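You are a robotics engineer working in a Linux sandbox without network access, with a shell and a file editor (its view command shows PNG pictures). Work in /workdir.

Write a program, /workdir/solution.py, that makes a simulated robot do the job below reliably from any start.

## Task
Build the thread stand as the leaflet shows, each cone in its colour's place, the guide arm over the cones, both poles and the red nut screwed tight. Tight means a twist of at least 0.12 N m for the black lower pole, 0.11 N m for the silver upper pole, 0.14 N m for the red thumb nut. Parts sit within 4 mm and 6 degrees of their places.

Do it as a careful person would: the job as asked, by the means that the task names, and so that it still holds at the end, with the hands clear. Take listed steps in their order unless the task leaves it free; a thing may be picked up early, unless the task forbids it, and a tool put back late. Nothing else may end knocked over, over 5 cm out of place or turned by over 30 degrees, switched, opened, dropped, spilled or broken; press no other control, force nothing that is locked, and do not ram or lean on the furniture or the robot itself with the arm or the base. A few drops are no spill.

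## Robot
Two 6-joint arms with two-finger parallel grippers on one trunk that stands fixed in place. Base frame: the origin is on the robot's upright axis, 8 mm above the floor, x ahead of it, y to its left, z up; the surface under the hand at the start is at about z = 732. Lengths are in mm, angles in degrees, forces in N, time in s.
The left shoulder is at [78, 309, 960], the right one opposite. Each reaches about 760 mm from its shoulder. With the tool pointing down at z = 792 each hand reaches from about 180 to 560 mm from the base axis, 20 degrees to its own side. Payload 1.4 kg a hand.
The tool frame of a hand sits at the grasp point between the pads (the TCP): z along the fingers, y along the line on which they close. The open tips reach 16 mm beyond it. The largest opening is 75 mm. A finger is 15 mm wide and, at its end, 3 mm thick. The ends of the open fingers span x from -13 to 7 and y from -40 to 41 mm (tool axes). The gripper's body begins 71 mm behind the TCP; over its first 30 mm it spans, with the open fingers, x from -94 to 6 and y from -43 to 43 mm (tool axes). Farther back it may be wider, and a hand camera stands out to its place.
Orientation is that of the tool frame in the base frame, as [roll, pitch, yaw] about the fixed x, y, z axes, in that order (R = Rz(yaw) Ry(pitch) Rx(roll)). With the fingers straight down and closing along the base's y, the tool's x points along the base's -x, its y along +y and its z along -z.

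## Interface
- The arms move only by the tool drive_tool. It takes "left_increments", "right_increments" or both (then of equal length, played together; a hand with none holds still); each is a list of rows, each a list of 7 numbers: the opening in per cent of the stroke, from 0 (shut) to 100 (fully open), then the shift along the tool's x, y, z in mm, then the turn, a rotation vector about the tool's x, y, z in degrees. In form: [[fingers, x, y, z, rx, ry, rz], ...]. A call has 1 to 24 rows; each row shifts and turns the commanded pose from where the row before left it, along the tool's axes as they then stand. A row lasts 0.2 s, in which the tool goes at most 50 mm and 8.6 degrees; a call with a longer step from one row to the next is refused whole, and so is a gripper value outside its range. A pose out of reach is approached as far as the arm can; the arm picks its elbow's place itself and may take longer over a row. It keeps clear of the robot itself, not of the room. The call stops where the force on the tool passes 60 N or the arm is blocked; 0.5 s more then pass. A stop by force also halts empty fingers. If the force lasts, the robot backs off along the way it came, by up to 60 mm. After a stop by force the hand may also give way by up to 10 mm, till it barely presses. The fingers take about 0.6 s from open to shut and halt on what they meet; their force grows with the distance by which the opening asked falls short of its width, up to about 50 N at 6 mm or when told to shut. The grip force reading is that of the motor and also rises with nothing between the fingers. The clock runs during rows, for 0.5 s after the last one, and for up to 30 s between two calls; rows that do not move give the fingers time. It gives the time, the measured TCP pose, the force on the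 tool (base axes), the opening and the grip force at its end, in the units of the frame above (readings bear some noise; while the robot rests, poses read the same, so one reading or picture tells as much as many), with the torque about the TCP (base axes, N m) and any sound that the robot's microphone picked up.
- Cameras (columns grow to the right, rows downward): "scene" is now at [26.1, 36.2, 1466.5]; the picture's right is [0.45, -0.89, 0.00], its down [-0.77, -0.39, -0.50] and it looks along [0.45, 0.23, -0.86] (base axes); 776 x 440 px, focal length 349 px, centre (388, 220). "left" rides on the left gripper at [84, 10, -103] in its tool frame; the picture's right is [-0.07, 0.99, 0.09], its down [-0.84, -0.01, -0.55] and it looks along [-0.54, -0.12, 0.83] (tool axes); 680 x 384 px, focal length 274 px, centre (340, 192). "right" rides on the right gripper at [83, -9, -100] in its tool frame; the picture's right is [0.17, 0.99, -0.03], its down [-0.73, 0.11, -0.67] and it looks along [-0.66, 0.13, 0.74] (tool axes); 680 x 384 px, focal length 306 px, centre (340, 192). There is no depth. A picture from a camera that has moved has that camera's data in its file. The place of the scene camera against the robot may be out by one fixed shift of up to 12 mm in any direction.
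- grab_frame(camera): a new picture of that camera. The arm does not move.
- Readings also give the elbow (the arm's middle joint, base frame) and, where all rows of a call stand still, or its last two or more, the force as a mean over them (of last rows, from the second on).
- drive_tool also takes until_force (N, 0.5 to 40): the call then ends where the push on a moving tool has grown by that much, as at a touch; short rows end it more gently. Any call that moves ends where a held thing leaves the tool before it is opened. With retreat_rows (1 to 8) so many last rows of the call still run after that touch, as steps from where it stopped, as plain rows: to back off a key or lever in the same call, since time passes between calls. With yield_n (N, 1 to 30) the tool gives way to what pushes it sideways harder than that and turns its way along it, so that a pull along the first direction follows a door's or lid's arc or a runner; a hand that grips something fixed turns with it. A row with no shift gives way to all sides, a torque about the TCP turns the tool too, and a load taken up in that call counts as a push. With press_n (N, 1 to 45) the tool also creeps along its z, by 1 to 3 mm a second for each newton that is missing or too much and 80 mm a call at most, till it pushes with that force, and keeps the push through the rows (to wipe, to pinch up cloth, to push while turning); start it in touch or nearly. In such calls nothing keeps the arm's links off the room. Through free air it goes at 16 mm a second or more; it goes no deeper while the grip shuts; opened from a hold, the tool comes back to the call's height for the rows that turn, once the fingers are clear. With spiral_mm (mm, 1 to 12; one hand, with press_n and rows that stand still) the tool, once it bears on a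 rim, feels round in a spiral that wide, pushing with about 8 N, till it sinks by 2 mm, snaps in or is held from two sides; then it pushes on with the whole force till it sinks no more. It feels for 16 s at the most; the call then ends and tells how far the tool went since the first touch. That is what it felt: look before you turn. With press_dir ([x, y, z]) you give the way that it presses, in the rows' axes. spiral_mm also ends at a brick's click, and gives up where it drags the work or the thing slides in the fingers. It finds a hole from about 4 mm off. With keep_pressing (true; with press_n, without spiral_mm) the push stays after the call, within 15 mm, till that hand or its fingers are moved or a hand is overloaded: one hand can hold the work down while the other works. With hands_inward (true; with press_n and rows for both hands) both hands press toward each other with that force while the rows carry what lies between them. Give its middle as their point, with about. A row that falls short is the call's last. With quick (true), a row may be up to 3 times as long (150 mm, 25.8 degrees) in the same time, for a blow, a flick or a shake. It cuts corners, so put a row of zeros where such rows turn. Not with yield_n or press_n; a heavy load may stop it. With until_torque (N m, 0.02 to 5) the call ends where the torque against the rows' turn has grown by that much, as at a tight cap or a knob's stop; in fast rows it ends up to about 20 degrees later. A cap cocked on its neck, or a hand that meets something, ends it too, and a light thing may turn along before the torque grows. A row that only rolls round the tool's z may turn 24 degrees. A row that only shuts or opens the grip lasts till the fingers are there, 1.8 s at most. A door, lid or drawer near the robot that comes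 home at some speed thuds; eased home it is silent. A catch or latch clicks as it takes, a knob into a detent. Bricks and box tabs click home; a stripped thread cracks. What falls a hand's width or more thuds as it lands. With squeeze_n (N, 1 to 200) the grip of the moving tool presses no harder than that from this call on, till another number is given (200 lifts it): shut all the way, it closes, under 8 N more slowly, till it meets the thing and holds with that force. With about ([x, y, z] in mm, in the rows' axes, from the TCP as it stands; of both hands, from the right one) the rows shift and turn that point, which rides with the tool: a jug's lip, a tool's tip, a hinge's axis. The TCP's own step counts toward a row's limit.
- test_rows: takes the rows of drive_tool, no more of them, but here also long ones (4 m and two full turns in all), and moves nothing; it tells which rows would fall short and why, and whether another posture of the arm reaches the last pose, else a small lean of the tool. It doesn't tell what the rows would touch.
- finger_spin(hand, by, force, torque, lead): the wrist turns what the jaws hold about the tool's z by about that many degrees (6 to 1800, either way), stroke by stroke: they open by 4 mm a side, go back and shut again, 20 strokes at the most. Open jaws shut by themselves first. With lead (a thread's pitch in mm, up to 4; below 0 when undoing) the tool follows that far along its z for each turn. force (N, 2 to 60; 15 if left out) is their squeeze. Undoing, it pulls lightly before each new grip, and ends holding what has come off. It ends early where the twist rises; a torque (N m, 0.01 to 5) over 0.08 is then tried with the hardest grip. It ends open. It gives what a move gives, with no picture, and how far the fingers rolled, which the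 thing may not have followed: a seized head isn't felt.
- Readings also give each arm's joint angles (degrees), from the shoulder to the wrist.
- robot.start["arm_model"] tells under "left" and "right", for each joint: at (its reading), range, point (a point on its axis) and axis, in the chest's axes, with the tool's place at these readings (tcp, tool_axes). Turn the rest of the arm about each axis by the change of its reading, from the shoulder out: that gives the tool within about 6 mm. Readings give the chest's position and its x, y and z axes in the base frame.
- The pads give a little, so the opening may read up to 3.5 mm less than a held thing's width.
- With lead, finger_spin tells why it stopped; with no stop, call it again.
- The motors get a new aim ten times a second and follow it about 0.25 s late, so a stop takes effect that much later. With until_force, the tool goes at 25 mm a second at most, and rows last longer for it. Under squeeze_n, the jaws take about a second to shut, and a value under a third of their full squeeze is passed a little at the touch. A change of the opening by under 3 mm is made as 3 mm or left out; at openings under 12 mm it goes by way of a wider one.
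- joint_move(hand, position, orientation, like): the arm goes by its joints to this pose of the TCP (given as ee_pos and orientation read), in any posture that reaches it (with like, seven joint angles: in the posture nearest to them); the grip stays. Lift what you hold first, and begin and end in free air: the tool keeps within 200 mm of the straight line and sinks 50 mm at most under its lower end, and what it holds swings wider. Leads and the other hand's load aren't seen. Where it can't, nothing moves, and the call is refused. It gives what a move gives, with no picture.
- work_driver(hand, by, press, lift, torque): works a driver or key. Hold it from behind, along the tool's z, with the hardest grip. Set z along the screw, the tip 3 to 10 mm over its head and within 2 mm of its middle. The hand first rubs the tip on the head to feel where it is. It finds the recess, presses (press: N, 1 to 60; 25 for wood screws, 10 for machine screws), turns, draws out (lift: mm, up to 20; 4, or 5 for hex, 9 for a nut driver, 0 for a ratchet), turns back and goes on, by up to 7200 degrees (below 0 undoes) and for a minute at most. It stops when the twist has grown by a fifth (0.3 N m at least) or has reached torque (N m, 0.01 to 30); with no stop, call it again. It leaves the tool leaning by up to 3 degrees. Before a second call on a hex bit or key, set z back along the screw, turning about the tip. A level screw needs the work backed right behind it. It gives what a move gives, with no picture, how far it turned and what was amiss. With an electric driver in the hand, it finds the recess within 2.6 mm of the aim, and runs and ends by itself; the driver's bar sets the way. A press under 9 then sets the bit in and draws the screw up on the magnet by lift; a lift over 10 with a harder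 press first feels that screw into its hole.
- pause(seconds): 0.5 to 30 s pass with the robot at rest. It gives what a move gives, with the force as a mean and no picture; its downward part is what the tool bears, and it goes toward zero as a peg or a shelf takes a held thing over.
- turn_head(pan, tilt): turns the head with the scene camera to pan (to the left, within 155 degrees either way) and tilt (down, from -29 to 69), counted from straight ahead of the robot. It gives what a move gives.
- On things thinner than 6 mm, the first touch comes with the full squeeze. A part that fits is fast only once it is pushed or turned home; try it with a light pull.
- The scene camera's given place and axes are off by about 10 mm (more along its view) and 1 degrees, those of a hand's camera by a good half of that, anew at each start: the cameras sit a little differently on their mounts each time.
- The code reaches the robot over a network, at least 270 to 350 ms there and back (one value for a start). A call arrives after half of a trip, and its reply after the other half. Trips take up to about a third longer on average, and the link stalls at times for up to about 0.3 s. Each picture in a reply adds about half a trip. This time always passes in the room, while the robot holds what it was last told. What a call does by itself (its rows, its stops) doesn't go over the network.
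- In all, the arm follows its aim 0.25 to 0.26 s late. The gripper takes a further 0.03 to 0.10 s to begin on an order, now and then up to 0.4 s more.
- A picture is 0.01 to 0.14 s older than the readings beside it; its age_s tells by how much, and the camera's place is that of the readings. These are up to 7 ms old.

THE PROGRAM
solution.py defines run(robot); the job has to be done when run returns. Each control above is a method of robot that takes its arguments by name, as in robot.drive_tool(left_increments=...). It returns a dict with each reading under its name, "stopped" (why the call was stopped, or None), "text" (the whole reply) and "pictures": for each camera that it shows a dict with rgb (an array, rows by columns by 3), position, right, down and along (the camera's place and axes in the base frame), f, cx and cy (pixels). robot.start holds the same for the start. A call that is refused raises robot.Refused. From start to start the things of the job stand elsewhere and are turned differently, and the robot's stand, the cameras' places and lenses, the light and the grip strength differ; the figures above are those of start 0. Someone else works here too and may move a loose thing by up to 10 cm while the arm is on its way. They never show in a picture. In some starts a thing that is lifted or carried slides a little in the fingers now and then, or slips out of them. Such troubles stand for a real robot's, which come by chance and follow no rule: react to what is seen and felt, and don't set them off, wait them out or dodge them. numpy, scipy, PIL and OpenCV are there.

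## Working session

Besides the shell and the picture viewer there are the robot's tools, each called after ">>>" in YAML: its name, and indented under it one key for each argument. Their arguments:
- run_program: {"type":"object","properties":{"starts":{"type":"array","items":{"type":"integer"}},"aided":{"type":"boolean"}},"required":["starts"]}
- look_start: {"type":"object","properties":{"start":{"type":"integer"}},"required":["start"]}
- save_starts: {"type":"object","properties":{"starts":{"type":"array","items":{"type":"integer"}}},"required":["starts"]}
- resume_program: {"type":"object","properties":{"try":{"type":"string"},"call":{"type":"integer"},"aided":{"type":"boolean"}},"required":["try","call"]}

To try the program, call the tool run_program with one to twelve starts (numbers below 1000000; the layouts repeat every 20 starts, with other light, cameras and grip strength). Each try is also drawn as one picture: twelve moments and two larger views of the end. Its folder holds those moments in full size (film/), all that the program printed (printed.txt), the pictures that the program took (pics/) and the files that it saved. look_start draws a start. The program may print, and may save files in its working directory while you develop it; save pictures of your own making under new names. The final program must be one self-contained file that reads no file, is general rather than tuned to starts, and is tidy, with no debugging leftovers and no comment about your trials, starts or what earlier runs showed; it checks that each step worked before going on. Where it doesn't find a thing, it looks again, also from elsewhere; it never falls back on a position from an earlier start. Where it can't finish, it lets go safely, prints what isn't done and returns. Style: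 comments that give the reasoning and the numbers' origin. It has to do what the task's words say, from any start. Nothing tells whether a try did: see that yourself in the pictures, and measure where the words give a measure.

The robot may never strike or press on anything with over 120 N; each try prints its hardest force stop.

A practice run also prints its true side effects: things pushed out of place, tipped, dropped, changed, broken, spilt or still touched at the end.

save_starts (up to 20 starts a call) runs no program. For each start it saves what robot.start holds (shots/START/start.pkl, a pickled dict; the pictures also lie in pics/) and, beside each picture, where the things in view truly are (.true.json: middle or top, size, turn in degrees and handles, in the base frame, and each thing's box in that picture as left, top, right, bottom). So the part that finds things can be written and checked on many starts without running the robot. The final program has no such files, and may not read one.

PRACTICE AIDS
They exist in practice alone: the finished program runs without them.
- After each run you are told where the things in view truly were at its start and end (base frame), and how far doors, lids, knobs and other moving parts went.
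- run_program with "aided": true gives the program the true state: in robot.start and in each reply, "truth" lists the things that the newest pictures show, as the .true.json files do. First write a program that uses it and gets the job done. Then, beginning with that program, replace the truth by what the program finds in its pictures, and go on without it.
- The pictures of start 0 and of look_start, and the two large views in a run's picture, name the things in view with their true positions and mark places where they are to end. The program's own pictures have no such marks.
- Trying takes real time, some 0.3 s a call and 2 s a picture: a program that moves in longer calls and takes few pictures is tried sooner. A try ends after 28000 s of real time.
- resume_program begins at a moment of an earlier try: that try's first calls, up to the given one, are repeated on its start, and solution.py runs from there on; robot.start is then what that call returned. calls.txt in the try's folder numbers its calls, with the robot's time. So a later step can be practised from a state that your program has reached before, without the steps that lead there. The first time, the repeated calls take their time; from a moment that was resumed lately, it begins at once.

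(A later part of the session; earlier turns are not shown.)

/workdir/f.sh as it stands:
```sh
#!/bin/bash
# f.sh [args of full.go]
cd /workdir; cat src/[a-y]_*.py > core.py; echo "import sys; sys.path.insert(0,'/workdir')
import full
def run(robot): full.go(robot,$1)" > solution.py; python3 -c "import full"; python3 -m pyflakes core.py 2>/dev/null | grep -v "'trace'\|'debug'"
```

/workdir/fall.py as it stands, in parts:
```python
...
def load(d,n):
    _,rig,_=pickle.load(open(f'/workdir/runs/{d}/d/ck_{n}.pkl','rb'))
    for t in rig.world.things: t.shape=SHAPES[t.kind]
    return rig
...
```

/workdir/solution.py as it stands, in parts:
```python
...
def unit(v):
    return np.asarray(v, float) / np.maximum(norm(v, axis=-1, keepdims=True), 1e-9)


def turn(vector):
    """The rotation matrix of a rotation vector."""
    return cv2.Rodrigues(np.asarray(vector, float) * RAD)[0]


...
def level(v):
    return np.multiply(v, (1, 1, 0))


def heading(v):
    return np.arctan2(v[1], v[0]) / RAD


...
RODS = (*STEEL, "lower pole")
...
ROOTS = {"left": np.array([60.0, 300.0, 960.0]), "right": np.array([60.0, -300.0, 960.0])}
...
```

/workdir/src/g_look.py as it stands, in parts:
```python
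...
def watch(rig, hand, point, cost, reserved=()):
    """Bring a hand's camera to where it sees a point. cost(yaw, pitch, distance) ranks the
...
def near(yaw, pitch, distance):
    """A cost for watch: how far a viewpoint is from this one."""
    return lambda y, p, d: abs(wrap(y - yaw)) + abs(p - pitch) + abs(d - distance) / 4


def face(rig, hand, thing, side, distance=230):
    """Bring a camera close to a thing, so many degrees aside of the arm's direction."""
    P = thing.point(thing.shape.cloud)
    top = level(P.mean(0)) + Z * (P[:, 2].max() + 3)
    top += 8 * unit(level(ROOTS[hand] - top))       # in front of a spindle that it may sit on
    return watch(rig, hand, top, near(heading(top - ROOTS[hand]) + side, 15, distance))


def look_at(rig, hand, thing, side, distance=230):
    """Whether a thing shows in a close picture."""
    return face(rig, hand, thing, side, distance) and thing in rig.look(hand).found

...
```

```bash
cd /workdir && cat > p.py <<'E'
import pickle,numpy as np,cv2
def ev(kind,ss,z0,dark):
    s1,t1=(119,130) if kind=='lower pole' else (99.3,128)
    marks=np.arange(-60,190);wide=np.arange(-13,14);ls=lh=0
    def excess(e,r): return e[np.abs(wide)<=r].mean(0)-e[np.abs(np.abs(wide)-r-3.5)<2].mean(0)
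    for rgb,w in ss:
        st=rgb[10:63:2,::2].mean(2);w=np.asarray(w)[::2]
        ac,al=np.minimum(np.abs(np.gradient(np.log(st+10))),0.05)
        ls=ls+w*(excess(ac,4)+dark*excess(al,4));lh=lh+w*(excess(ac,8)-2*excess(al,4))
    out=[]
    for d in (1,-1):
        def m(sl):
            z=(marks if d>0 else s1-marks)-sl
            return lh[(z>0)&(z<s1-2)].mean()+ls[(z>s1+z0)&(z<t1)].mean()
        out.append(max((round(m(sl)*20,2),sl) for sl in range(-25,26)))
    return '%5.2f %3d|'%(out[0][0]-out[1][0],out[0][1])
for f in ('/tmp/st0.pkl','/tmp/st1.pkl'):
    for name,kind,ss in pickle.load(open(f,'rb')):
        print('%-18s'%name,kind[:1],*[ev(kind,ss,z0,d) for z0,d in ((-1,1),(2,1),(-1,0.5),(2,.5),(-1,0),(2,0))])
E
python3 p.py
```

```text
541 97 flipped     l  0.51   0|  0.58  -3|  0.34   0|  0.34  -3|  0.16   0|  0.05  -1|
541 128 flipped    l  0.67   0|  0.80  -3|  0.56   0|  0.62  -3|  0.45   0|  0.45  -3|
541 242            l  1.60   1|  1.89   0|  1.34   1|  1.59   0|  1.07   1|  1.27   0|
543 98             l  0.80   0|  0.93  -2|  0.65   1|  0.75  -2|  0.45   1|  0.49  -1|
543 126 flipped    l  1.97   0|  2.30  -1|  1.49   0|  1.77  -1|  1.01   1|  1.24  -1|
552 126            l  0.85  -1|  0.87  -2|  0.63  -1|  0.66  -2|  0.38   0|  0.45  -1|
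552 158            l  2.01  -1|  2.20  -2|  1.73  -1|  1.96  -2|  1.30  -1|  1.48  -2|
545 111            l  1.82  -1|  2.19  -2|  1.43   0|  1.78  -2|  1.00   1|  1.28  -2|
545 145 flipped    l  2.21  -1|  2.77  -3|  1.66  -1|  2.09  -3|  1.13   0|  1.40  -3|
551 106            l  1.98   0|  2.17  -3|  1.59   0|  1.71  -2|  1.19   0|  1.27  -2|
551 132            l  1.59   0|  1.71  -2|  1.26   0|  1.39  -2|  0.86  -1|  1.03  -3|
548 265            u  1.03   0|  1.07  -1|  0.82   0|  0.86  -1|  0.60   0|  0.65   0|
548 299            u  0.25   1|  0.25  -1|  0.19   1|  0.19  -1|  0.12   2|  0.13   0|
543 285            u  0.66   1|  0.75   1|  0.53   0|  0.58   1|  0.40  -1|  0.43  -4|
552 369            u  0.90   2|  0.95   2|  0.67   1|  0.70   2|  0.41   1|  0.42  -4|
```

```bash
cd /workdir && grep -n "def tool_turn" -A5 src/*.py && cat sub.py && cat > p2.py <<'E'
import re
p='src/g_look.py';s=open(p).read()
old='''    top += 8 * unit(level(ROOTS[hand] - top))       # in front of a spindle that it may sit on
    return watch(rig, hand, top, near(heading(top - ROOTS[hand]) + side, 15, distance))
'''
new='''    top += 8 * unit(level(ROOTS[hand] - top))       # in front of a spindle that it may sit on
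    yaw = heading(top - ROOTS[hand]) + side
    if thing.kind in RODS:      # the picture may begin only 35 mm before that point, and both ends should show
        back = turn(Z * yaw) @ -X
        top += back * max(0, ((P - top) @ back).max() - 30)
    return watch(rig, hand, top, near(yaw, 15, distance))
'''
assert old in s;open(p,'w').write(s.replace(old,new))
E
python3 p2.py && ./f.sh && sed -i 's/full.go(robot,)/full.poles(robot,(4,),True)/' solution.py && cat solution.py && cat src/j_main.py
```

```text
src/c_kin.py:75:def tool_turn(yaw, pitch):
src/c_kin.py-76-    """Fingers closing level and leaning by pitch from straight down, toward the heading yaw."""
src/c_kin.py-77-    return turn(Z * yaw) @ turn(-Y * pitch) @ POINTING_DOWN
src/c_kin.py-78-
src/c_kin.py-79-
src/c_kin.py-80-def yaw_of(T):
def sub(f,a,b,n=1):
    if '/' not in f and not f.endswith('.py'):
        import glob; f=glob.glob(f'/workdir/src/{f}_*.py')[0]
    s=open(f).read(); assert a in s,(f,a); assert n!=1 or s.count(a)==1,('many',f,a); open(f,'w').write(s.replace(a,b))
def cut(f,a,b,new):
    "replace from marker a up to (not including) marker b (None: end)"
    if '/' not in f and not f.endswith('.py'):
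        import glob; f=glob.glob(f'/workdir/src/{f}_*.py')[0]
    s=open(f).read(); i=s.index(a); j=len(s) if b is None else s.index(b,i+1); open(f,'w').write(s[:i]+new+s[j:])
```

```bash
cd /workdir && ./f.sh; sed -i 's/full.go(robot,)/full.poles(robot,(4,),True)/' solution.py && cat solution.py && cat src/j_main.py
```

```text
import sys; sys.path.insert(0,'/workdir')
import full
def run(robot): full.poles(robot,(4,),True)


# ----------------------------------------------------------------------------
# The job.
# ----------------------------------------------------------------------------
SLANTS = {"spindle": [75, 60, 45], "eyelet": [15, 30, 54]}      # tilts to let go at, if the wrist can do no better


def clear_hands(rig, at_any_rate=False):
    """Get both arms free of the work, put down what they still hold, and park them. A spindle is hard
    to get upright again, so it stays in the hand unless it has to go."""
    world = rig.world
    for hand in sorted(HANDS, key=lambda hand: world.held(hand) is not None):
        arm = rig.arms[hand]
        with suppress(Trouble):
            check_hold(rig, hand)
        rig.relax(hand)
        thing = world.held(hand)
        if thing is None and rig.opening[hand] == 0:
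            rig.fingers(hand, min(STROKE, arm.gap + 15))
        room, T = Room(world, hand), arm.pose()
        if room.around(arm.q) < 10:
            ways = [shifted(T, Z * up) for up in (30, 60, 110)] + [backed_off(T)] * (thing is None)
            with suppress(Trouble):
                rig.line(hand, max(ways, key=lambda way: room.along([between(T, way, 0.8), way], enough=20)), step=8)
        keep = thing is None or thing.kind == "spindle" and not at_any_rate
        for tilt in () if keep else rests(thing) + SLANTS.get(thing.kind, []):
            if world.held(hand):
                for stop in sorted(table_stops(world, thing, [tilt], [rig.holds[hand]]), key=lambda stop: stop.cost):
                    with suppress(NoWay):
                        if stop.ways and world.held(hand):
                            set_down(rig, hand, stop)
        with suppress(NoWay):
            rig.park(hand)


def persist(rig, step, *arguments, tries=8):
    """Do a step; after trouble, get clear, look again and repeat it."""
    for done in range(1, tries + 1):
        try:
            return step(rig, *arguments)
        except Trouble as trouble:
            if done == tries:
                raise
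            print("Trying again:", trouble)
            with suppress(Trouble):
                clear_hands(rig, done > 1)
            overlook(rig)


def set_aside(rig, thing, reserved=()):
    """Move a loose part to a free place on the table."""
    source = Stop(rig.world, thing, thing.pose(), 30)
    stops = table_stops(rig.world, thing, rests(thing), reserved=reserved)
    carry = min((easiest_carry(source, stop) for stop in stops), key=lambda carry: carry.cost, default=None)
    if carry is None or carry.hold is None:
        raise Trouble("no hand can set the %s aside" % thing.kind)
    debug("aside", thing.kind, thing.pose()[:3, 3], carry.hold, carry.target.pose[:3, 2:].T)
    take(rig, thing, carry)
    set_down(rig, carry.hold.hand, carry.target)


def unload(rig, carrier):
    """Move what lies on the guide arm or the foot to the table."""
    for thing in loose_parts(rig.world):
        if thing in rig.world.things and thing.kind not in CARRIERS and touches(thing, carrier):
            set_aside(rig, thing)


FARTHEST_STUD = 600     # mm from a shoulder; by the arm's model, the top of the stand is out of reach beyond 630
FOOT_LEEWAY = 38        # mm that the foot may be slid: well inside the 5 cm that the task allows


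def draw_foot_closer(rig, origin):
    """Slide a foot that stands too far away toward the nearer arm, by its boss."""
    world, foot = rig.world, rig.world.one("foot")
    T = foot.pose()
    root = rig.arms[nearest_hand(foot.point(foot.axis))].frames()[0, :3, 3]
    away = level(foot.point(foot.axis) - root)
    others = np.vstack([t.point(t.shape.cloud) for t in world.things if t is not foot])
    shifts = [np.zeros(3)] + [shift for length in (14, 21, 29, FOOT_LEEWAY - 2) for shift in ring(length, 0, 24)
                              if norm(level(T[:3, 3] + shift - origin)) < FOOT_LEEWAY
                              and foot.shape.distance(apply(inv(shifted(T, shift)), others) / foot.scale()).min() > 10]
    shift = min(shifts, key=lambda shift: norm(away + shift))
    if norm(away) < FARTHEST_STUD or norm(away + shift) > norm(away) - 12:
        return
    carry = easiest_carry(Stop(world, foot, T, 0), Stop(world, foot, shifted(T, shift), 0))
    if carry.hold:
        hand, arm = carry.hold.hand, rig.arms[carry.hold.hand]
        debug("draw", norm(away), shift, carry.hold)
        take(rig, foot, carry)
        goal = shifted(arm.pose(), shift)
        rig.line(hand, goal, step=3, touching=True)
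        # It takes about 10 N, for which the soft arm has to aim a centimetre farther.
        lag = level(goal[:3, 3] - arm.pose()[:3, 3])
        rig.line(hand, shifted(goal, unit(lag) * min(norm(lag), 14)), step=2, touching=True)
        let_go(rig, hand, world.table, shifted(T, level(foot.pose()[:3, 3] - T[:3, 3])))
        rig.park(hand)
        overlook(rig)
        if not confirm(rig, hand, foot):
            raise Trouble("the foot doesn't show where it was slid to")
        debug("drawn", foot.pose()[:3, 3] - T[:3, 3], apart(T, foot.pose()))


def stand_before(foot, kind):
    """The bodies of the stand as far as it may be built when a part of this kind is fetched."""
    upper = BOSS_TOP + LOWER_SHOULDER
    stages = [("lower pole", [FOOT_STUD], BOSS_TOP), ("spindle", FOOT_HOLES, SPINDLE_REST),
              ("dish", FOOT_HOLES, FOOT_TOP), (CONES[0], FOOT_HOLES, CONE_REST), ("upper pole", [FOOT_STUD], upper),
              ("guide arm", [np.subtract(FOOT_STUD, GUIDE_HUB)], upper + UPPER_SHOULDER)]
    count = {"lower pole": 0, "spindle": 2, "dish": 3, "centre": 3, "guide arm": 5, "nut": 6, "eyelet": 6}.get(kind, 4)
    return [(SHAPES[part], pose(foot.pose()[:3, :3], foot.point((*at, z))), foot.scale())
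            for part, places, z in stages[:count] for at in places]


def clear_site(rig):
    """Bring forward the parts that the growing stand would shut in."""
    world, foot = rig.world, rig.world.one("foot")
    unload(rig, foot)
    for thing in loose_parts(world):
        if thing in world.things and norm(thing.point(thing.axis) - foot.point(foot.axis)) < 260:
            stand = stand_before(foot, thing.kind)
            later = Stop(world, thing, thing.pose(), 30, reserved=stand).cost
            if later > 45 and later > Stop(world, thing, thing.pose(), 30).cost + 35:
                set_aside(rig, thing, stand)


def find_in_seat(rig, seat):
    """A part that slips out right over its seat may drop in by itself. Returns it, if it has.
    An eyelet that lies toppled there is noted as a loose one."""
    world, parent, hand = rig.world, seat.on.root(), nearest_hand(seat.entry())
    thing = world.add(seat.kind, parent, np.eye(4), np.zeros(6))
    thing.put(parent, inv(parent.pose()) @ seat.pose(thing, seat.free), lying(0.5, height=1, tilt=1))
    thing.built = True
    with suppress(Trouble):
        clear_hands(rig)
        shows = confirm(rig, hand, thing) and thing.match > 0.7
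        view = rig.look(hand)
        if thing.shown > 0.3 and has_colour(world, view, thing):
            if has_toppled(rig, thing, seat, [view]):
                thing.built = False
                return None
            if shows:
                return thing
    world.forget(thing)
    return None


def seat_part(rig, hand, seat, yaw):
    """Put the held part into its seat, and return it."""
    thing = rig.world.held(hand)
    try:
        cameras = insert(rig, hand, seat, yaw)
    except Trouble:
        with suppress(Trouble):
            check_hold(rig, hand)
        if thing not in rig.world.things and norm(level(rig.arms[hand].pose()[:3, 3] - seat.entry())) < 25:
            thing = find_in_seat(rig, seat)
            if thing:
                return thing
        raise
    leave(rig, hand, seat, cameras)
    return thing


def fit_part(rig, seat):
    """Bring a loose part of the right kind to a seat. Returns it."""
    world, kind = rig.world, seat.kind
    overlook(rig)
    for _ in range(6):
        look_for(rig, kind)
        loose = [t for t in world.all(kind) if not t.built]
        if not loose:
            thing = find_in_seat(rig, seat)
            if thing:
                return thing
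            raise Trouble("no loose %s can be found" % kind)
        if kind == "guide arm":
            unload(rig, loose[0])
        goal = Stop(world, loose[0], seat.pose(loose[0], seat.free), seat.free + 18)
        hand = next((hand for hand in HANDS if world.held(hand) in loose), None)
        if hand is None:
            loose.sort(key=lambda thing: plan_carry(world, thing, goal, False).cost if len(loose) > 1 else 0)
            loose.sort(key=lambda thing: not touches(thing, world.one("foot")))     # it would be in the others' way
            plans = ((thing, plan_carry(world, thing, goal)) for thing in loose)
            thing, carry = next(((thing, carry) for thing, carry in plans if carry.cost < np.inf), (None, None))
            if carry is None:
                for thing in [t for t in loose if t.parent is world.table and kind in world.missed]:
                    world.dismiss(thing)        # it may only have looked like the one that was missed
                raise Trouble("no hand can bring the %s to its seat" % kind)
            debug(kind, thing.pose()[:3, 3], "%.0f" % carry.cost, carry.hold, carry.target is goal or carry.target.pose[:3, 2:].T)
            hand, on_bar = carry.hold.hand, kind == "eyelet" and thing.parent is not world.table
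            take(rig, thing, carry)
            if carry.target is not goal:
                set_down(rig, hand, carry.target)
                continue
            if on_bar:      # only on the table can it be told which way up it is
                clear_hands(rig)
                continue
        if rig.holds[hand] not in goal.ways:
            raise Trouble("the seat of the %s is out of reach" % kind)
        return seat_part(rig, hand, seat, goal.ways[rig.holds[hand]][1])
    raise Trouble("the %s doesn't get to its seat" % kind)


def fit_and_screw(rig, seat, short=-np.inf):
    """Bring a threaded part to its seat and screw it down, to short mm from tight. Returns it."""
    for _ in range(3):
        thing = persist(rig, fit_part, seat)
        persist(rig, screw, thing, seat, short, tries=3)
        if thing in rig.world.things:
            return thing
    raise Trouble("the %s keeps falling off its stud" % seat.kind)


def fit_row(rig, seats):
    """Fill three seats, the farthest first, so that no hand has to reach over a finished one."""
    far = sorted(seats, key=lambda seat: -min(norm(seat.entry() - root) for root in ROOTS.values()))
    parts = {seat: persist(rig, fit_part, seat) for seat in far}
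    return [parts[seat] for seat in seats]


def on_spindles(kinds, spindles, rest):
    """Seats on the spindles for parts that come to rest so high over the foot's underside."""
    return [Seat(kind, spindle, Z * SPINDLE_LENGTH, SPINDLE_LENGTH + SPINDLE_REST - rest)
            for kind, spindle in zip(kinds, spindles)]


STEPS = ("finding the kit", "the lower pole", "the spindles", "the dishes", "the centres", "the cones",
         "the upper pole", "the guide arm", "the nut", "the eyelets", "the last check")


def build(rig):
    """The leaflet's steps in its order; yields after each of STEPS."""
    cones = persist(rig, survey, tries=3)
    foot = rig.world.one("foot")
    for origin in [foot.pose()[:3, 3]] * 2:       # twice, as the pads may slip off the tapered boss
        persist(rig, draw_foot_closer, origin, tries=3)
    persist(rig, clear_site, tries=4)
    yield
    lower = fit_and_screw(rig, Seat("lower pole", foot, (*FOOT_STUD, STUD_TOP), *THREADS["lower pole"]))
    yield
    spindles = fit_row(rig, [Seat("spindle", foot, (*at, FOOT_TOP), FOOT_TOP - SPINDLE_REST) for at in FOOT_HOLES])
    yield
    for kinds, rest in ((["dish"] * 3, FOOT_TOP), (["centre"] * 3, CENTRE_REST), (cones, CONE_REST)):
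        fit_row(rig, on_spindles(kinds, spindles, rest))
        yield
    upper = fit_and_screw(rig, Seat("upper pole", lower, Z * LOWER_TOP, *THREADS["upper pole"]))
    yield
    guide = persist(rig, fit_part, Seat("guide arm", upper, Z * UPPER_TOP, UPPER_TOP - UPPER_SHOULDER))
    yield
    seat = Seat("nut", upper, Z * UPPER_TOP, *THREADS["nut"])
    nut = fit_and_screw(rig, seat, 1.5)
    persist(rig, square, guide, tries=3)
    persist(rig, screw, nut, seat, tries=3)
    yield
    fit_row(rig, [Seat("eyelet", guide, (*at, GUIDE_TOP), EYELET_STEM) for at in GUIDE_HOLES])
    yield
    # A push at the bar's end can ease the threads below it. A twist of the nut passes through all three.
    persist(rig, screw, nut, seat, tries=3)
    if abs(persist(rig, skew, guide, tries=2)) > 6:
        raise Trouble("the guide arm has turned away from the cones")
    yield


def run(robot):
    rig, done = Rig(robot), 0
    try:
        for _ in build(rig):
            done += 1
        twists = ["%s %.2f N m" % (t.kind, t.twist) for t in rig.world.things if t.twist is not None]
        print("The thread stand is built. Tightened to: %s." % ", ".join(twists))
    except Exception as error:      # whatever it is, the hands have to be got clear
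        print("Stopped: %s. Not done: %s." % (error, ", ".join(STEPS[done:])))
    with suppress(Trouble):
        clear_hands(rig, True)
```

>>> run_program:
  starts: [541,535,555,545]

```text
start 541: the program ran to its end; ended at 988 s after 537 calls; force stops 0; side effects: none; picture: runs/042_start541/film.png
truly, at the start (base frame, mm): steel spindle middle [485.0, -87.0, 792.0], turned -9.0 degrees; black cone dish middle [287.0, 704.0, 741.0], turned -115.0 degrees; white cone centre middle [353.0, 371.0, 747.0], turned 149.0 degrees; teal thread cone middle [276.0, 382.0, 784.0], turned -53.0 degrees; steel spindle middle [505.0, -130.0, 792.0], turned 1.0 degrees; black cone dish middle [494.0, 706.0, 741.0], turned 12.0 degrees; white cone centre middle [666.0, 202.0, 747.0], turned -164.0 degrees; cream thread cone middle [464.0, 428.0, 784.0], turned 108.0 degrees; steel spindle middle [524.0, -173.0, 792.0], turned 74.0 degrees; black cone dish middle [469.0, 583.0, 741.0], turned -77.0 degrees; white cone centre middle [268.0, 522.0, 747.0], turned 1.0 degrees; orange thread cone middle [324.0, 460.0, 784.0], turned 92.0 degrees; green guide arm middle [329.0, 194.0, 742.0], turned 90.0 degrees; pink thread eyelet middle [591.0, 38.0, 739.0], turned -14.0 degrees; pink thread eyelet middle [369.0, 13.0, 739.0], turned -57.0 degrees; pink thread eyelet middle [316.0, -72.0, 739.0], turned -15.0 degrees
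truly, at the end (base frame, mm): steel spindle middle [495.0, 176.0, 755.0], turned 75.0 degrees; black cone dish middle [287.0, 704.0, 741.0], turned -115.0 degrees; white cone centre middle [353.0, 371.0, 747.0], turned 149.0 degrees; teal thread cone middle [276.0, 382.0, 784.0], turned -53.0 degrees; steel spindle middle [529.0, 256.0, 788.0], turned 39.0 degrees; black cone dish middle [494.0, 706.0, 741.0], turned 12.0 degrees; white cone centre middle [666.0, 202.0, 747.0], turned -164.0 degrees; cream thread cone middle [464.0, 428.0, 784.0], turned 108.0 degrees; steel spindle middle [513.0, -159.0, 792.0], turned 74.0 degrees; black cone dish middle [469.0, 583.0, 741.0], turned -77.0 degrees; white cone centre middle [268.0, 522.0, 747.0], turned 1.0 degrees; orange thread cone middle [324.0, 460.0, 784.0], turned 92.0 degrees; green guide arm middle [329.0, 194.0, 742.0], turned 90.0 degrees; pink thread eyelet middle [316.0, -72.0, 739.0], turned -15.0 degrees; black lower pole middle [594.0, 167.0, 825.0], turned -44.0 degrees; silver upper pole middle [594.0, 167.0, 946.0], turned 92.0 degrees

start 535: the program ran to its end; ended at 960 s after 536 calls; force stops 0; side effects: none; picture: runs/042_start535/film.png
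truly, at the start (base frame, mm): steel spindle middle [500.0, -165.0, 810.0], turned -109.0 degrees; black cone dish middle [540.0, 399.0, 757.0], turned -123.0 degrees; white cone centre middle [415.0, 352.0, 763.0], turned 101.0 degrees; teal thread cone middle [401.0, 579.0, 802.0], turned 87.0 degrees; steel spindle middle [478.0, -209.0, 810.0], turned -40.0 degrees; black cone dish middle [504.0, 548.0, 757.0], turned -85.0 degrees; white cone centre middle [639.0, 342.0, 763.0], turned -108.0 degrees; orange thread cone middle [627.0, 649.0, 802.0], turned -81.0 degrees; steel spindle middle [456.0, -252.0, 810.0], turned -169.0 degrees; black cone dish middle [623.0, 522.0, 757.0], turned -100.0 degrees; white cone centre middle [675.0, -25.0, 763.0], turned -13.0 degrees; cream thread cone middle [395.0, 449.0, 802.0], turned 155.0 degrees; green guide arm middle [387.0, 153.0, 758.0], turned -95.0 degrees; pink thread eyelet middle [383.0, -31.0, 755.0], turned 106.0 degrees; pink thread eyelet middle [666.0, -161.0, 755.0], turned 121.0 degrees; pink thread eyelet middle [538.0, -133.0, 755.0], turned 84.0 degrees
truly, at the end (base frame, mm): steel spindle middle [620.0, 190.0, 806.0], turned -74.0 degrees; black cone dish middle [540.0, 399.0, 757.0], turned -123.0 degrees; white cone centre middle [415.0, 352.0, 763.0], turned 101.0 degrees; teal thread cone middle [401.0, 579.0, 802.0], turned 87.0 degrees; steel spindle middle [586.0, 111.0, 806.0], turned -15.0 degrees; black cone dish middle [504.0, 548.0, 757.0], turned -85.0 degrees; white cone centre middle [639.0, 342.0, 763.0], turned -108.0 degrees; orange thread cone middle [627.0, 649.0, 802.0], turned -81.0 degrees; steel spindle middle [463.0, -233.0, 810.0], turned -170.0 degrees;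 black cone dish middle [623.0, 522.0, 757.0], turned -100.0 degrees; white cone centre middle [675.0, -25.0, 763.0], turned -13.0 degrees; cream thread cone middle [395.0, 449.0, 802.0], turned 155.0 degrees; green guide arm middle [387.0, 153.0, 758.0], turned -95.0 degrees; pink thread eyelet middle [666.0, -161.0, 755.0], turned 121.0 degrees; pink thread eyelet middle [543.0, -123.0, 755.0], turned 85.0 degrees; black lower pole middle [654.0, 81.0, 845.0], turned -33.0 degrees

start 555: the program ran to its end; ended at 1200 s after 679 calls; force stops 0; side effects: none; picture: runs/042_start555/film.png
truly, at the start (base frame, mm): steel spindle middle [500.0, -165.0, 810.0], turned -109.0 degrees; black cone dish middle [540.0, 399.0, 757.0], turned -123.0 degrees; white cone centre middle [415.0, 352.0, 763.0], turned 101.0 degrees; teal thread cone middle [401.0, 579.0, 802.0], turned 87.0 degrees; steel spindle middle [478.0, -209.0, 810.0], turned -40.0 degrees; black cone dish middle [504.0, 548.0, 757.0], turned -85.0 degrees; white cone centre middle [639.0, 342.0, 763.0], turned -108.0 degrees; orange thread cone middle [627.0, 649.0, 802.0], turned -81.0 degrees; steel spindle middle [456.0, -252.0, 810.0], turned -169.0 degrees; black cone dish middle [623.0, 522.0, 757.0], turned -100.0 degrees; white cone centre middle [675.0, -25.0, 763.0], turned -13.0 degrees; cream thread cone middle [395.0, 449.0, 802.0], turned 155.0 degrees; green guide arm middle [387.0, 153.0, 758.0], turned -95.0 degrees; pink thread eyelet middle [383.0, -31.0, 755.0], turned 106.0 degrees; pink thread eyelet middle [666.0, -161.0, 755.0], turned 121.0 degrees; pink thread eyelet middle [538.0, -133.0, 755.0], turned 84.0 degrees
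truly, at the end (base frame, mm): steel spindle middle [587.0, 201.0, 806.0], turned -74.0 degrees; black cone dish middle [540.0, 399.0, 757.0], turned -123.0 degrees; white cone centre middle [415.0, 352.0, 763.0], turned 101.0 degrees; teal thread cone middle [401.0, 579.0, 802.0], turned 87.0 degrees; steel spindle middle [556.0, 121.0, 806.0], turned -11.0 degrees; black cone dish middle [504.0, 548.0, 757.0], turned -85.0 degrees; white cone centre middle [639.0, 342.0, 763.0], turned -108.0 degrees; orange thread cone middle [627.0, 649.0, 802.0], turned -81.0 degrees; steel spindle middle [457.0, -242.0, 810.0], turned -169.0 degrees; black cone dish middle [623.0, 522.0, 757.0], turned -100.0 degrees; white cone centre middle [675.0, -25.0, 763.0], turned -13.0 degrees; cream thread cone middle [395.0, 449.0, 802.0], turned 155.0 degrees; green guide arm middle [387.0, 153.0, 758.0], turned -95.0 degrees; pink thread eyelet middle [383.0, -31.0, 755.0], turned 106.0 degrees; pink thread eyelet middle [666.0, -161.0, 755.0], turned 121.0 degrees; pink thread eyelet middle [540.0, -129.0, 755.0], turned 85.0 degrees

start 545: the program ran to its end; ended at 924 s after 508 calls; force stops 0; side effects: none; picture: runs/042_start545/film.png
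truly, at the start (base frame, mm): steel spindle middle [416.0, -225.0, 792.0], turned 64.0 degrees; black cone dish middle [374.0, 553.0, 740.0], turned 104.0 degrees; white cone centre middle [356.0, 151.0, 746.0], turned 78.0 degrees; cream thread cone middle [323.0, 381.0, 785.0], turned -160.0 degrees; steel spindle middle [411.0, -273.0, 792.0], turned 61.0 degrees; black cone dish middle [488.0, 509.0, 740.0], turned 167.0 degrees; white cone centre middle [635.0, 126.0, 746.0], turned -72.0 degrees; orange thread cone middle [527.0, 282.0, 785.0], turned 123.0 degrees; steel spindle middle [405.0, -320.0, 792.0], turned 51.0 degrees; black cone dish middle [641.0, 478.0, 740.0], turned -98.0 degrees; white cone centre middle [556.0, 348.0, 746.0], turned -150.0 degrees; teal thread cone middle [464.0, 348.0, 785.0], turned 148.0 degrees; green guide arm middle [357.0, -47.0, 741.0], turned -94.0 degrees; pink thread eyelet middle [264.0, -130.0, 739.0], turned 150.0 degrees; pink thread eyelet middle [620.0, -199.0, 739.0], turned -26.0 degrees; black lower pole middle [497.0, -263.0, 819.0], turned -175.0 degrees
truly, at the end (base frame, mm): steel spindle middle [414.0, 48.0, 736.0], turned 50.0 degrees; black cone dish middle [374.0, 553.0, 740.0], turned 104.0 degrees; white cone centre middle [356.0, 151.0, 746.0], turned 78.0 degrees; cream thread cone middle [323.0, 381.0, 785.0], turned -160.0 degrees; steel spindle middle [505.0, 4.0, 788.0], turned 103.0 degrees; black cone dish middle [488.0, 509.0, 740.0], turned 167.0 degrees; white cone centre middle [635.0, 126.0, 746.0], turned -72.0 degrees; orange thread cone middle [527.0, 282.0, 785.0], turned 123.0 degrees; steel spindle middle [526.0, 86.0, 788.0], turned 94.0 degrees; black cone dish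 middle [641.0, 478.0, 740.0], turned -98.0 degrees; white cone centre middle [556.0, 348.0, 746.0], turned -150.0 degrees; teal thread cone middle [464.0, 348.0, 785.0], turned 148.0 degrees; green guide arm middle [357.0, -47.0, 741.0], turned -94.0 degrees; pink thread eyelet middle [264.0, -130.0, 739.0], turned 150.0 degrees; black lower pole middle [577.0, -15.0, 827.0], turned 122.0 degrees; silver upper pole middle [577.0, -15.0, 950.0], turned 79.0 degrees
```

```bash
cd /workdir && for s in 541 535 555 545; do echo "#### $s"; grep -E "!!|DROP|== done|twin|stud|examined|FAILED|forgot|refit rack" runs/042_start$s/d/out.txt | cut -c1-150 | sed 's/real.*//' ; done
```

```text
#### 541
50 forgot [] found 0
57 examined eyelet 0.87 [323.6  -62.88 740.96] (array([323.69, -62.97, 741.08]), 0) False
64 examined eyelet 0.91 [375.53  23.32 740.35] (array([375.6 ,  23.24, 740.52]), 0) False
70 examined eyelet 0.83 [596.76  50.41 740.49] (array([596.83,  50.49, 740.69]), 0) False
70 == done 0 survey t=126 
70 == done 1 draw_foot_closer  t=126 
70 == done 2 draw_foot_closer  t=126 
70 == done 3 clear_site t=126 
86 DROP lower pole [725.84 -19.17 246.39]
86 !! Trying again: the right arm was stopped: None
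90 forgot [('eyelet', [597.0, 50.0])] found 19
99 examined lower pole 0.94 [640.79  79.64 742.42] (array([652.58,  79.16, 742.4 ]), 90) False
99  stud [(0.88, 9), (0.88, 7)]
104 !! Trying again: the way to the lower pole isn't free
136 examined lower pole 0.97 [314.27  13.4  742.97] (array([313.49,  14.34, 742.85]), 90) False
136  stud [(3.08, 4), (1.42, 13)]
173 == done 4 fit_part lower pole t=373 
285 == done 5 screw lower pole t=576 
305 !! RACK [-12.28  25.99  -0.  ]
398 !! Trying again: the left hand is blocked
448 == done 6 fit_part spindle t=816 
489 == done 7 fit_part spindle t=898 
493 refit rack 16.4 mm 0.0 deg 0.44>0.99
533 == done 8 fit_part upper pole t=974 
537 == done end t=987 
#### 535
56 examined eyelet 0.85 [ 557.67 -133.56  749.83] (array([ 558.11, -134.03,  749.69]), 0) False
62 examined eyelet 0.87 [ 685.63 -162.46  750.05] (array([ 685.66, -162.82,  749.94]), 0) False
68 examined eyelet 0.86 [402.64 -31.91 749.32] (array([402.57, -31.98, 749.3 ]), 0) False
68 == done 0 survey t=126 
94   twin 0.24>0.94 50.6 mm 0.0 deg
96 == done 1 draw_foot_closer  t=187 
118   twin 0.30>0.94 50.6 mm 0.0 deg
120 == done 2 draw_foot_closer  t=233 
120 == done 3 clear_site t=233 
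136 DROP lower pole [646.43 -63.46  65.03]
136 !! Trying again: the left arm was stopped: None
148 examined lower pole 0.94 [678.49 -98.56 751.74] (array([630.13, -89.64, 808.24]), 0) False
189 == done 4 fit_part lower pole t=381 
323 == done 5 screw lower pole t=600 
337 !! RACK [15.51 29.51 -0.  ]
454 == done 6 fit_part spindle t=792 
458   twin 0.78>0.99 20.6 mm 0.6 deg
498 == done 7 fit_part spindle t=875 
532 == done 8 fit_part upper pole t=945 
536 == done end t=960 
#### 555
56 examined eyelet 0.92 [390.84 -22.77 751.86] (array([390.86, -22.95, 751.71]), 0) False
62 examined eyelet 0.84 [ 546.55 -123.98  752.08] (array([ 546.73, -124.38,  751.94]), 0) False
68 examined eyelet 0.93 [ 674.47 -152.18  752.43] (array([ 674.41, -152.63,  752.28]), 0) False
68 == done 0 survey t=129 
90 == done 1 draw_foot_closer  t=178 
90 == done 2 draw_foot_closer  t=178 
90 == done 3 clear_site t=178 
109 DROP lower pole [631.04  -8.21  68.51]
109 !! Trying again: the left arm was stopped: None
121 examined lower pole 0.93 [622.23 -27.59 812.51] (array([621.97, -27.7 , 810.94]), 0) False
157 == done 4 fit_part lower pole t=316 
252 == done 5 screw lower pole t=487 
270 !! RACK [11.87 22.83 -0.  ]
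295 == done 6 fit_part spindle t=573 
305 forgot [] found 0
311 forgot [] found 0
406 == done 7 fit_part spindle t=750 
410   twin 0.60>1.00 9.3 mm 0.3 deg
416 examined upper pole 0.85 [ 508.18 -264.29  833.39] (array([ 501.85, -277.46,  831.91]), 0) False
588 forgot [] found 0
590 forgot [] found 0
590 !! Trying again: the upper pole doesn't show in its seat
602 examined upper pole 0.00 [ 540.24 -307.48  775.2 ] 0 False
610 examined upper pole 0.73 [560.29 184.79 772.99] (array([561.36, 183.91, 773.31]), 90) False
610  stud [(2.81, 2), (1.29, 32)]
676 == done 8 fit_part upper pole t=1187 
679 == done end t=1200 
#### 545
12 forgot [('centre', [568.0, 347.0])] found 6
48 forgot [] found 0
54 examined centre 0.78 [366.18 148.73 748.84] (array([366.39, 148.72, 748.75]), 0) False
60 examined centre 0.77 [567.12 344.98 748.99] (array([567.25, 344.98, 748.96]), 0) False
66 examined centre 0.75 [645.07 122.78 749.15] (array([645.03, 122.76, 749.12]), 0) False
73 examined eyelet 0.90 [ 273.13 -132.23  741.13] (array([ 273.32, -132.12,  741.11]), 0) False
79 examined eyelet 0.90 [ 629.16 -202.18  741.03] (array([ 629.1 , -202.31,  741.06]), 0) False
85 examined eyelet 0.93 [ 578.32 -234.66  740.85] (array([ 578.32, -234.51,  740.86]), 0) False
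85 == done 0 survey t=158 
85 == done 1 draw_foot_closer  t=158 
85 == done 2 draw_foot_closer  t=158 
85 == done 3 clear_site t=158 
104 DROP lower pole [ 564.01 -179.42   69.57]
104 !! Trying again: the right arm was stopped: None
107 forgot [('eyelet', [578.0, -235.0])] found 19
115 examined lower pole 0.96 [ 542.75 -219.45  799.32] (array([ 542.36, -219.69,  799.1 ]), 0) False
151 == done 4 fit_part lower pole t=285 
258 == done 5 screw lower pole t=480 
278 !! RACK [ 3.56 27.93 -0.  ]
302 !! Trying again: the spindle has turned in the fingers
306 refit rack 16.6 mm 0.3 deg 0.39>1.00
314 !! Trying again: the spindle has turned in the fingers
344 !! Trying again: the spindle slipped out of the fingers
355 examined spindle 0.52 [732.14 205.59 737.3 ] (array([714.59, 212.51, 738.19]), 90) False
396 == done 6 fit_part spindle t=730 
434 == done 7 fit_part spindle t=800 
505 == done 8 fit_part upper pole t=912 
508 == done end t=924 
```

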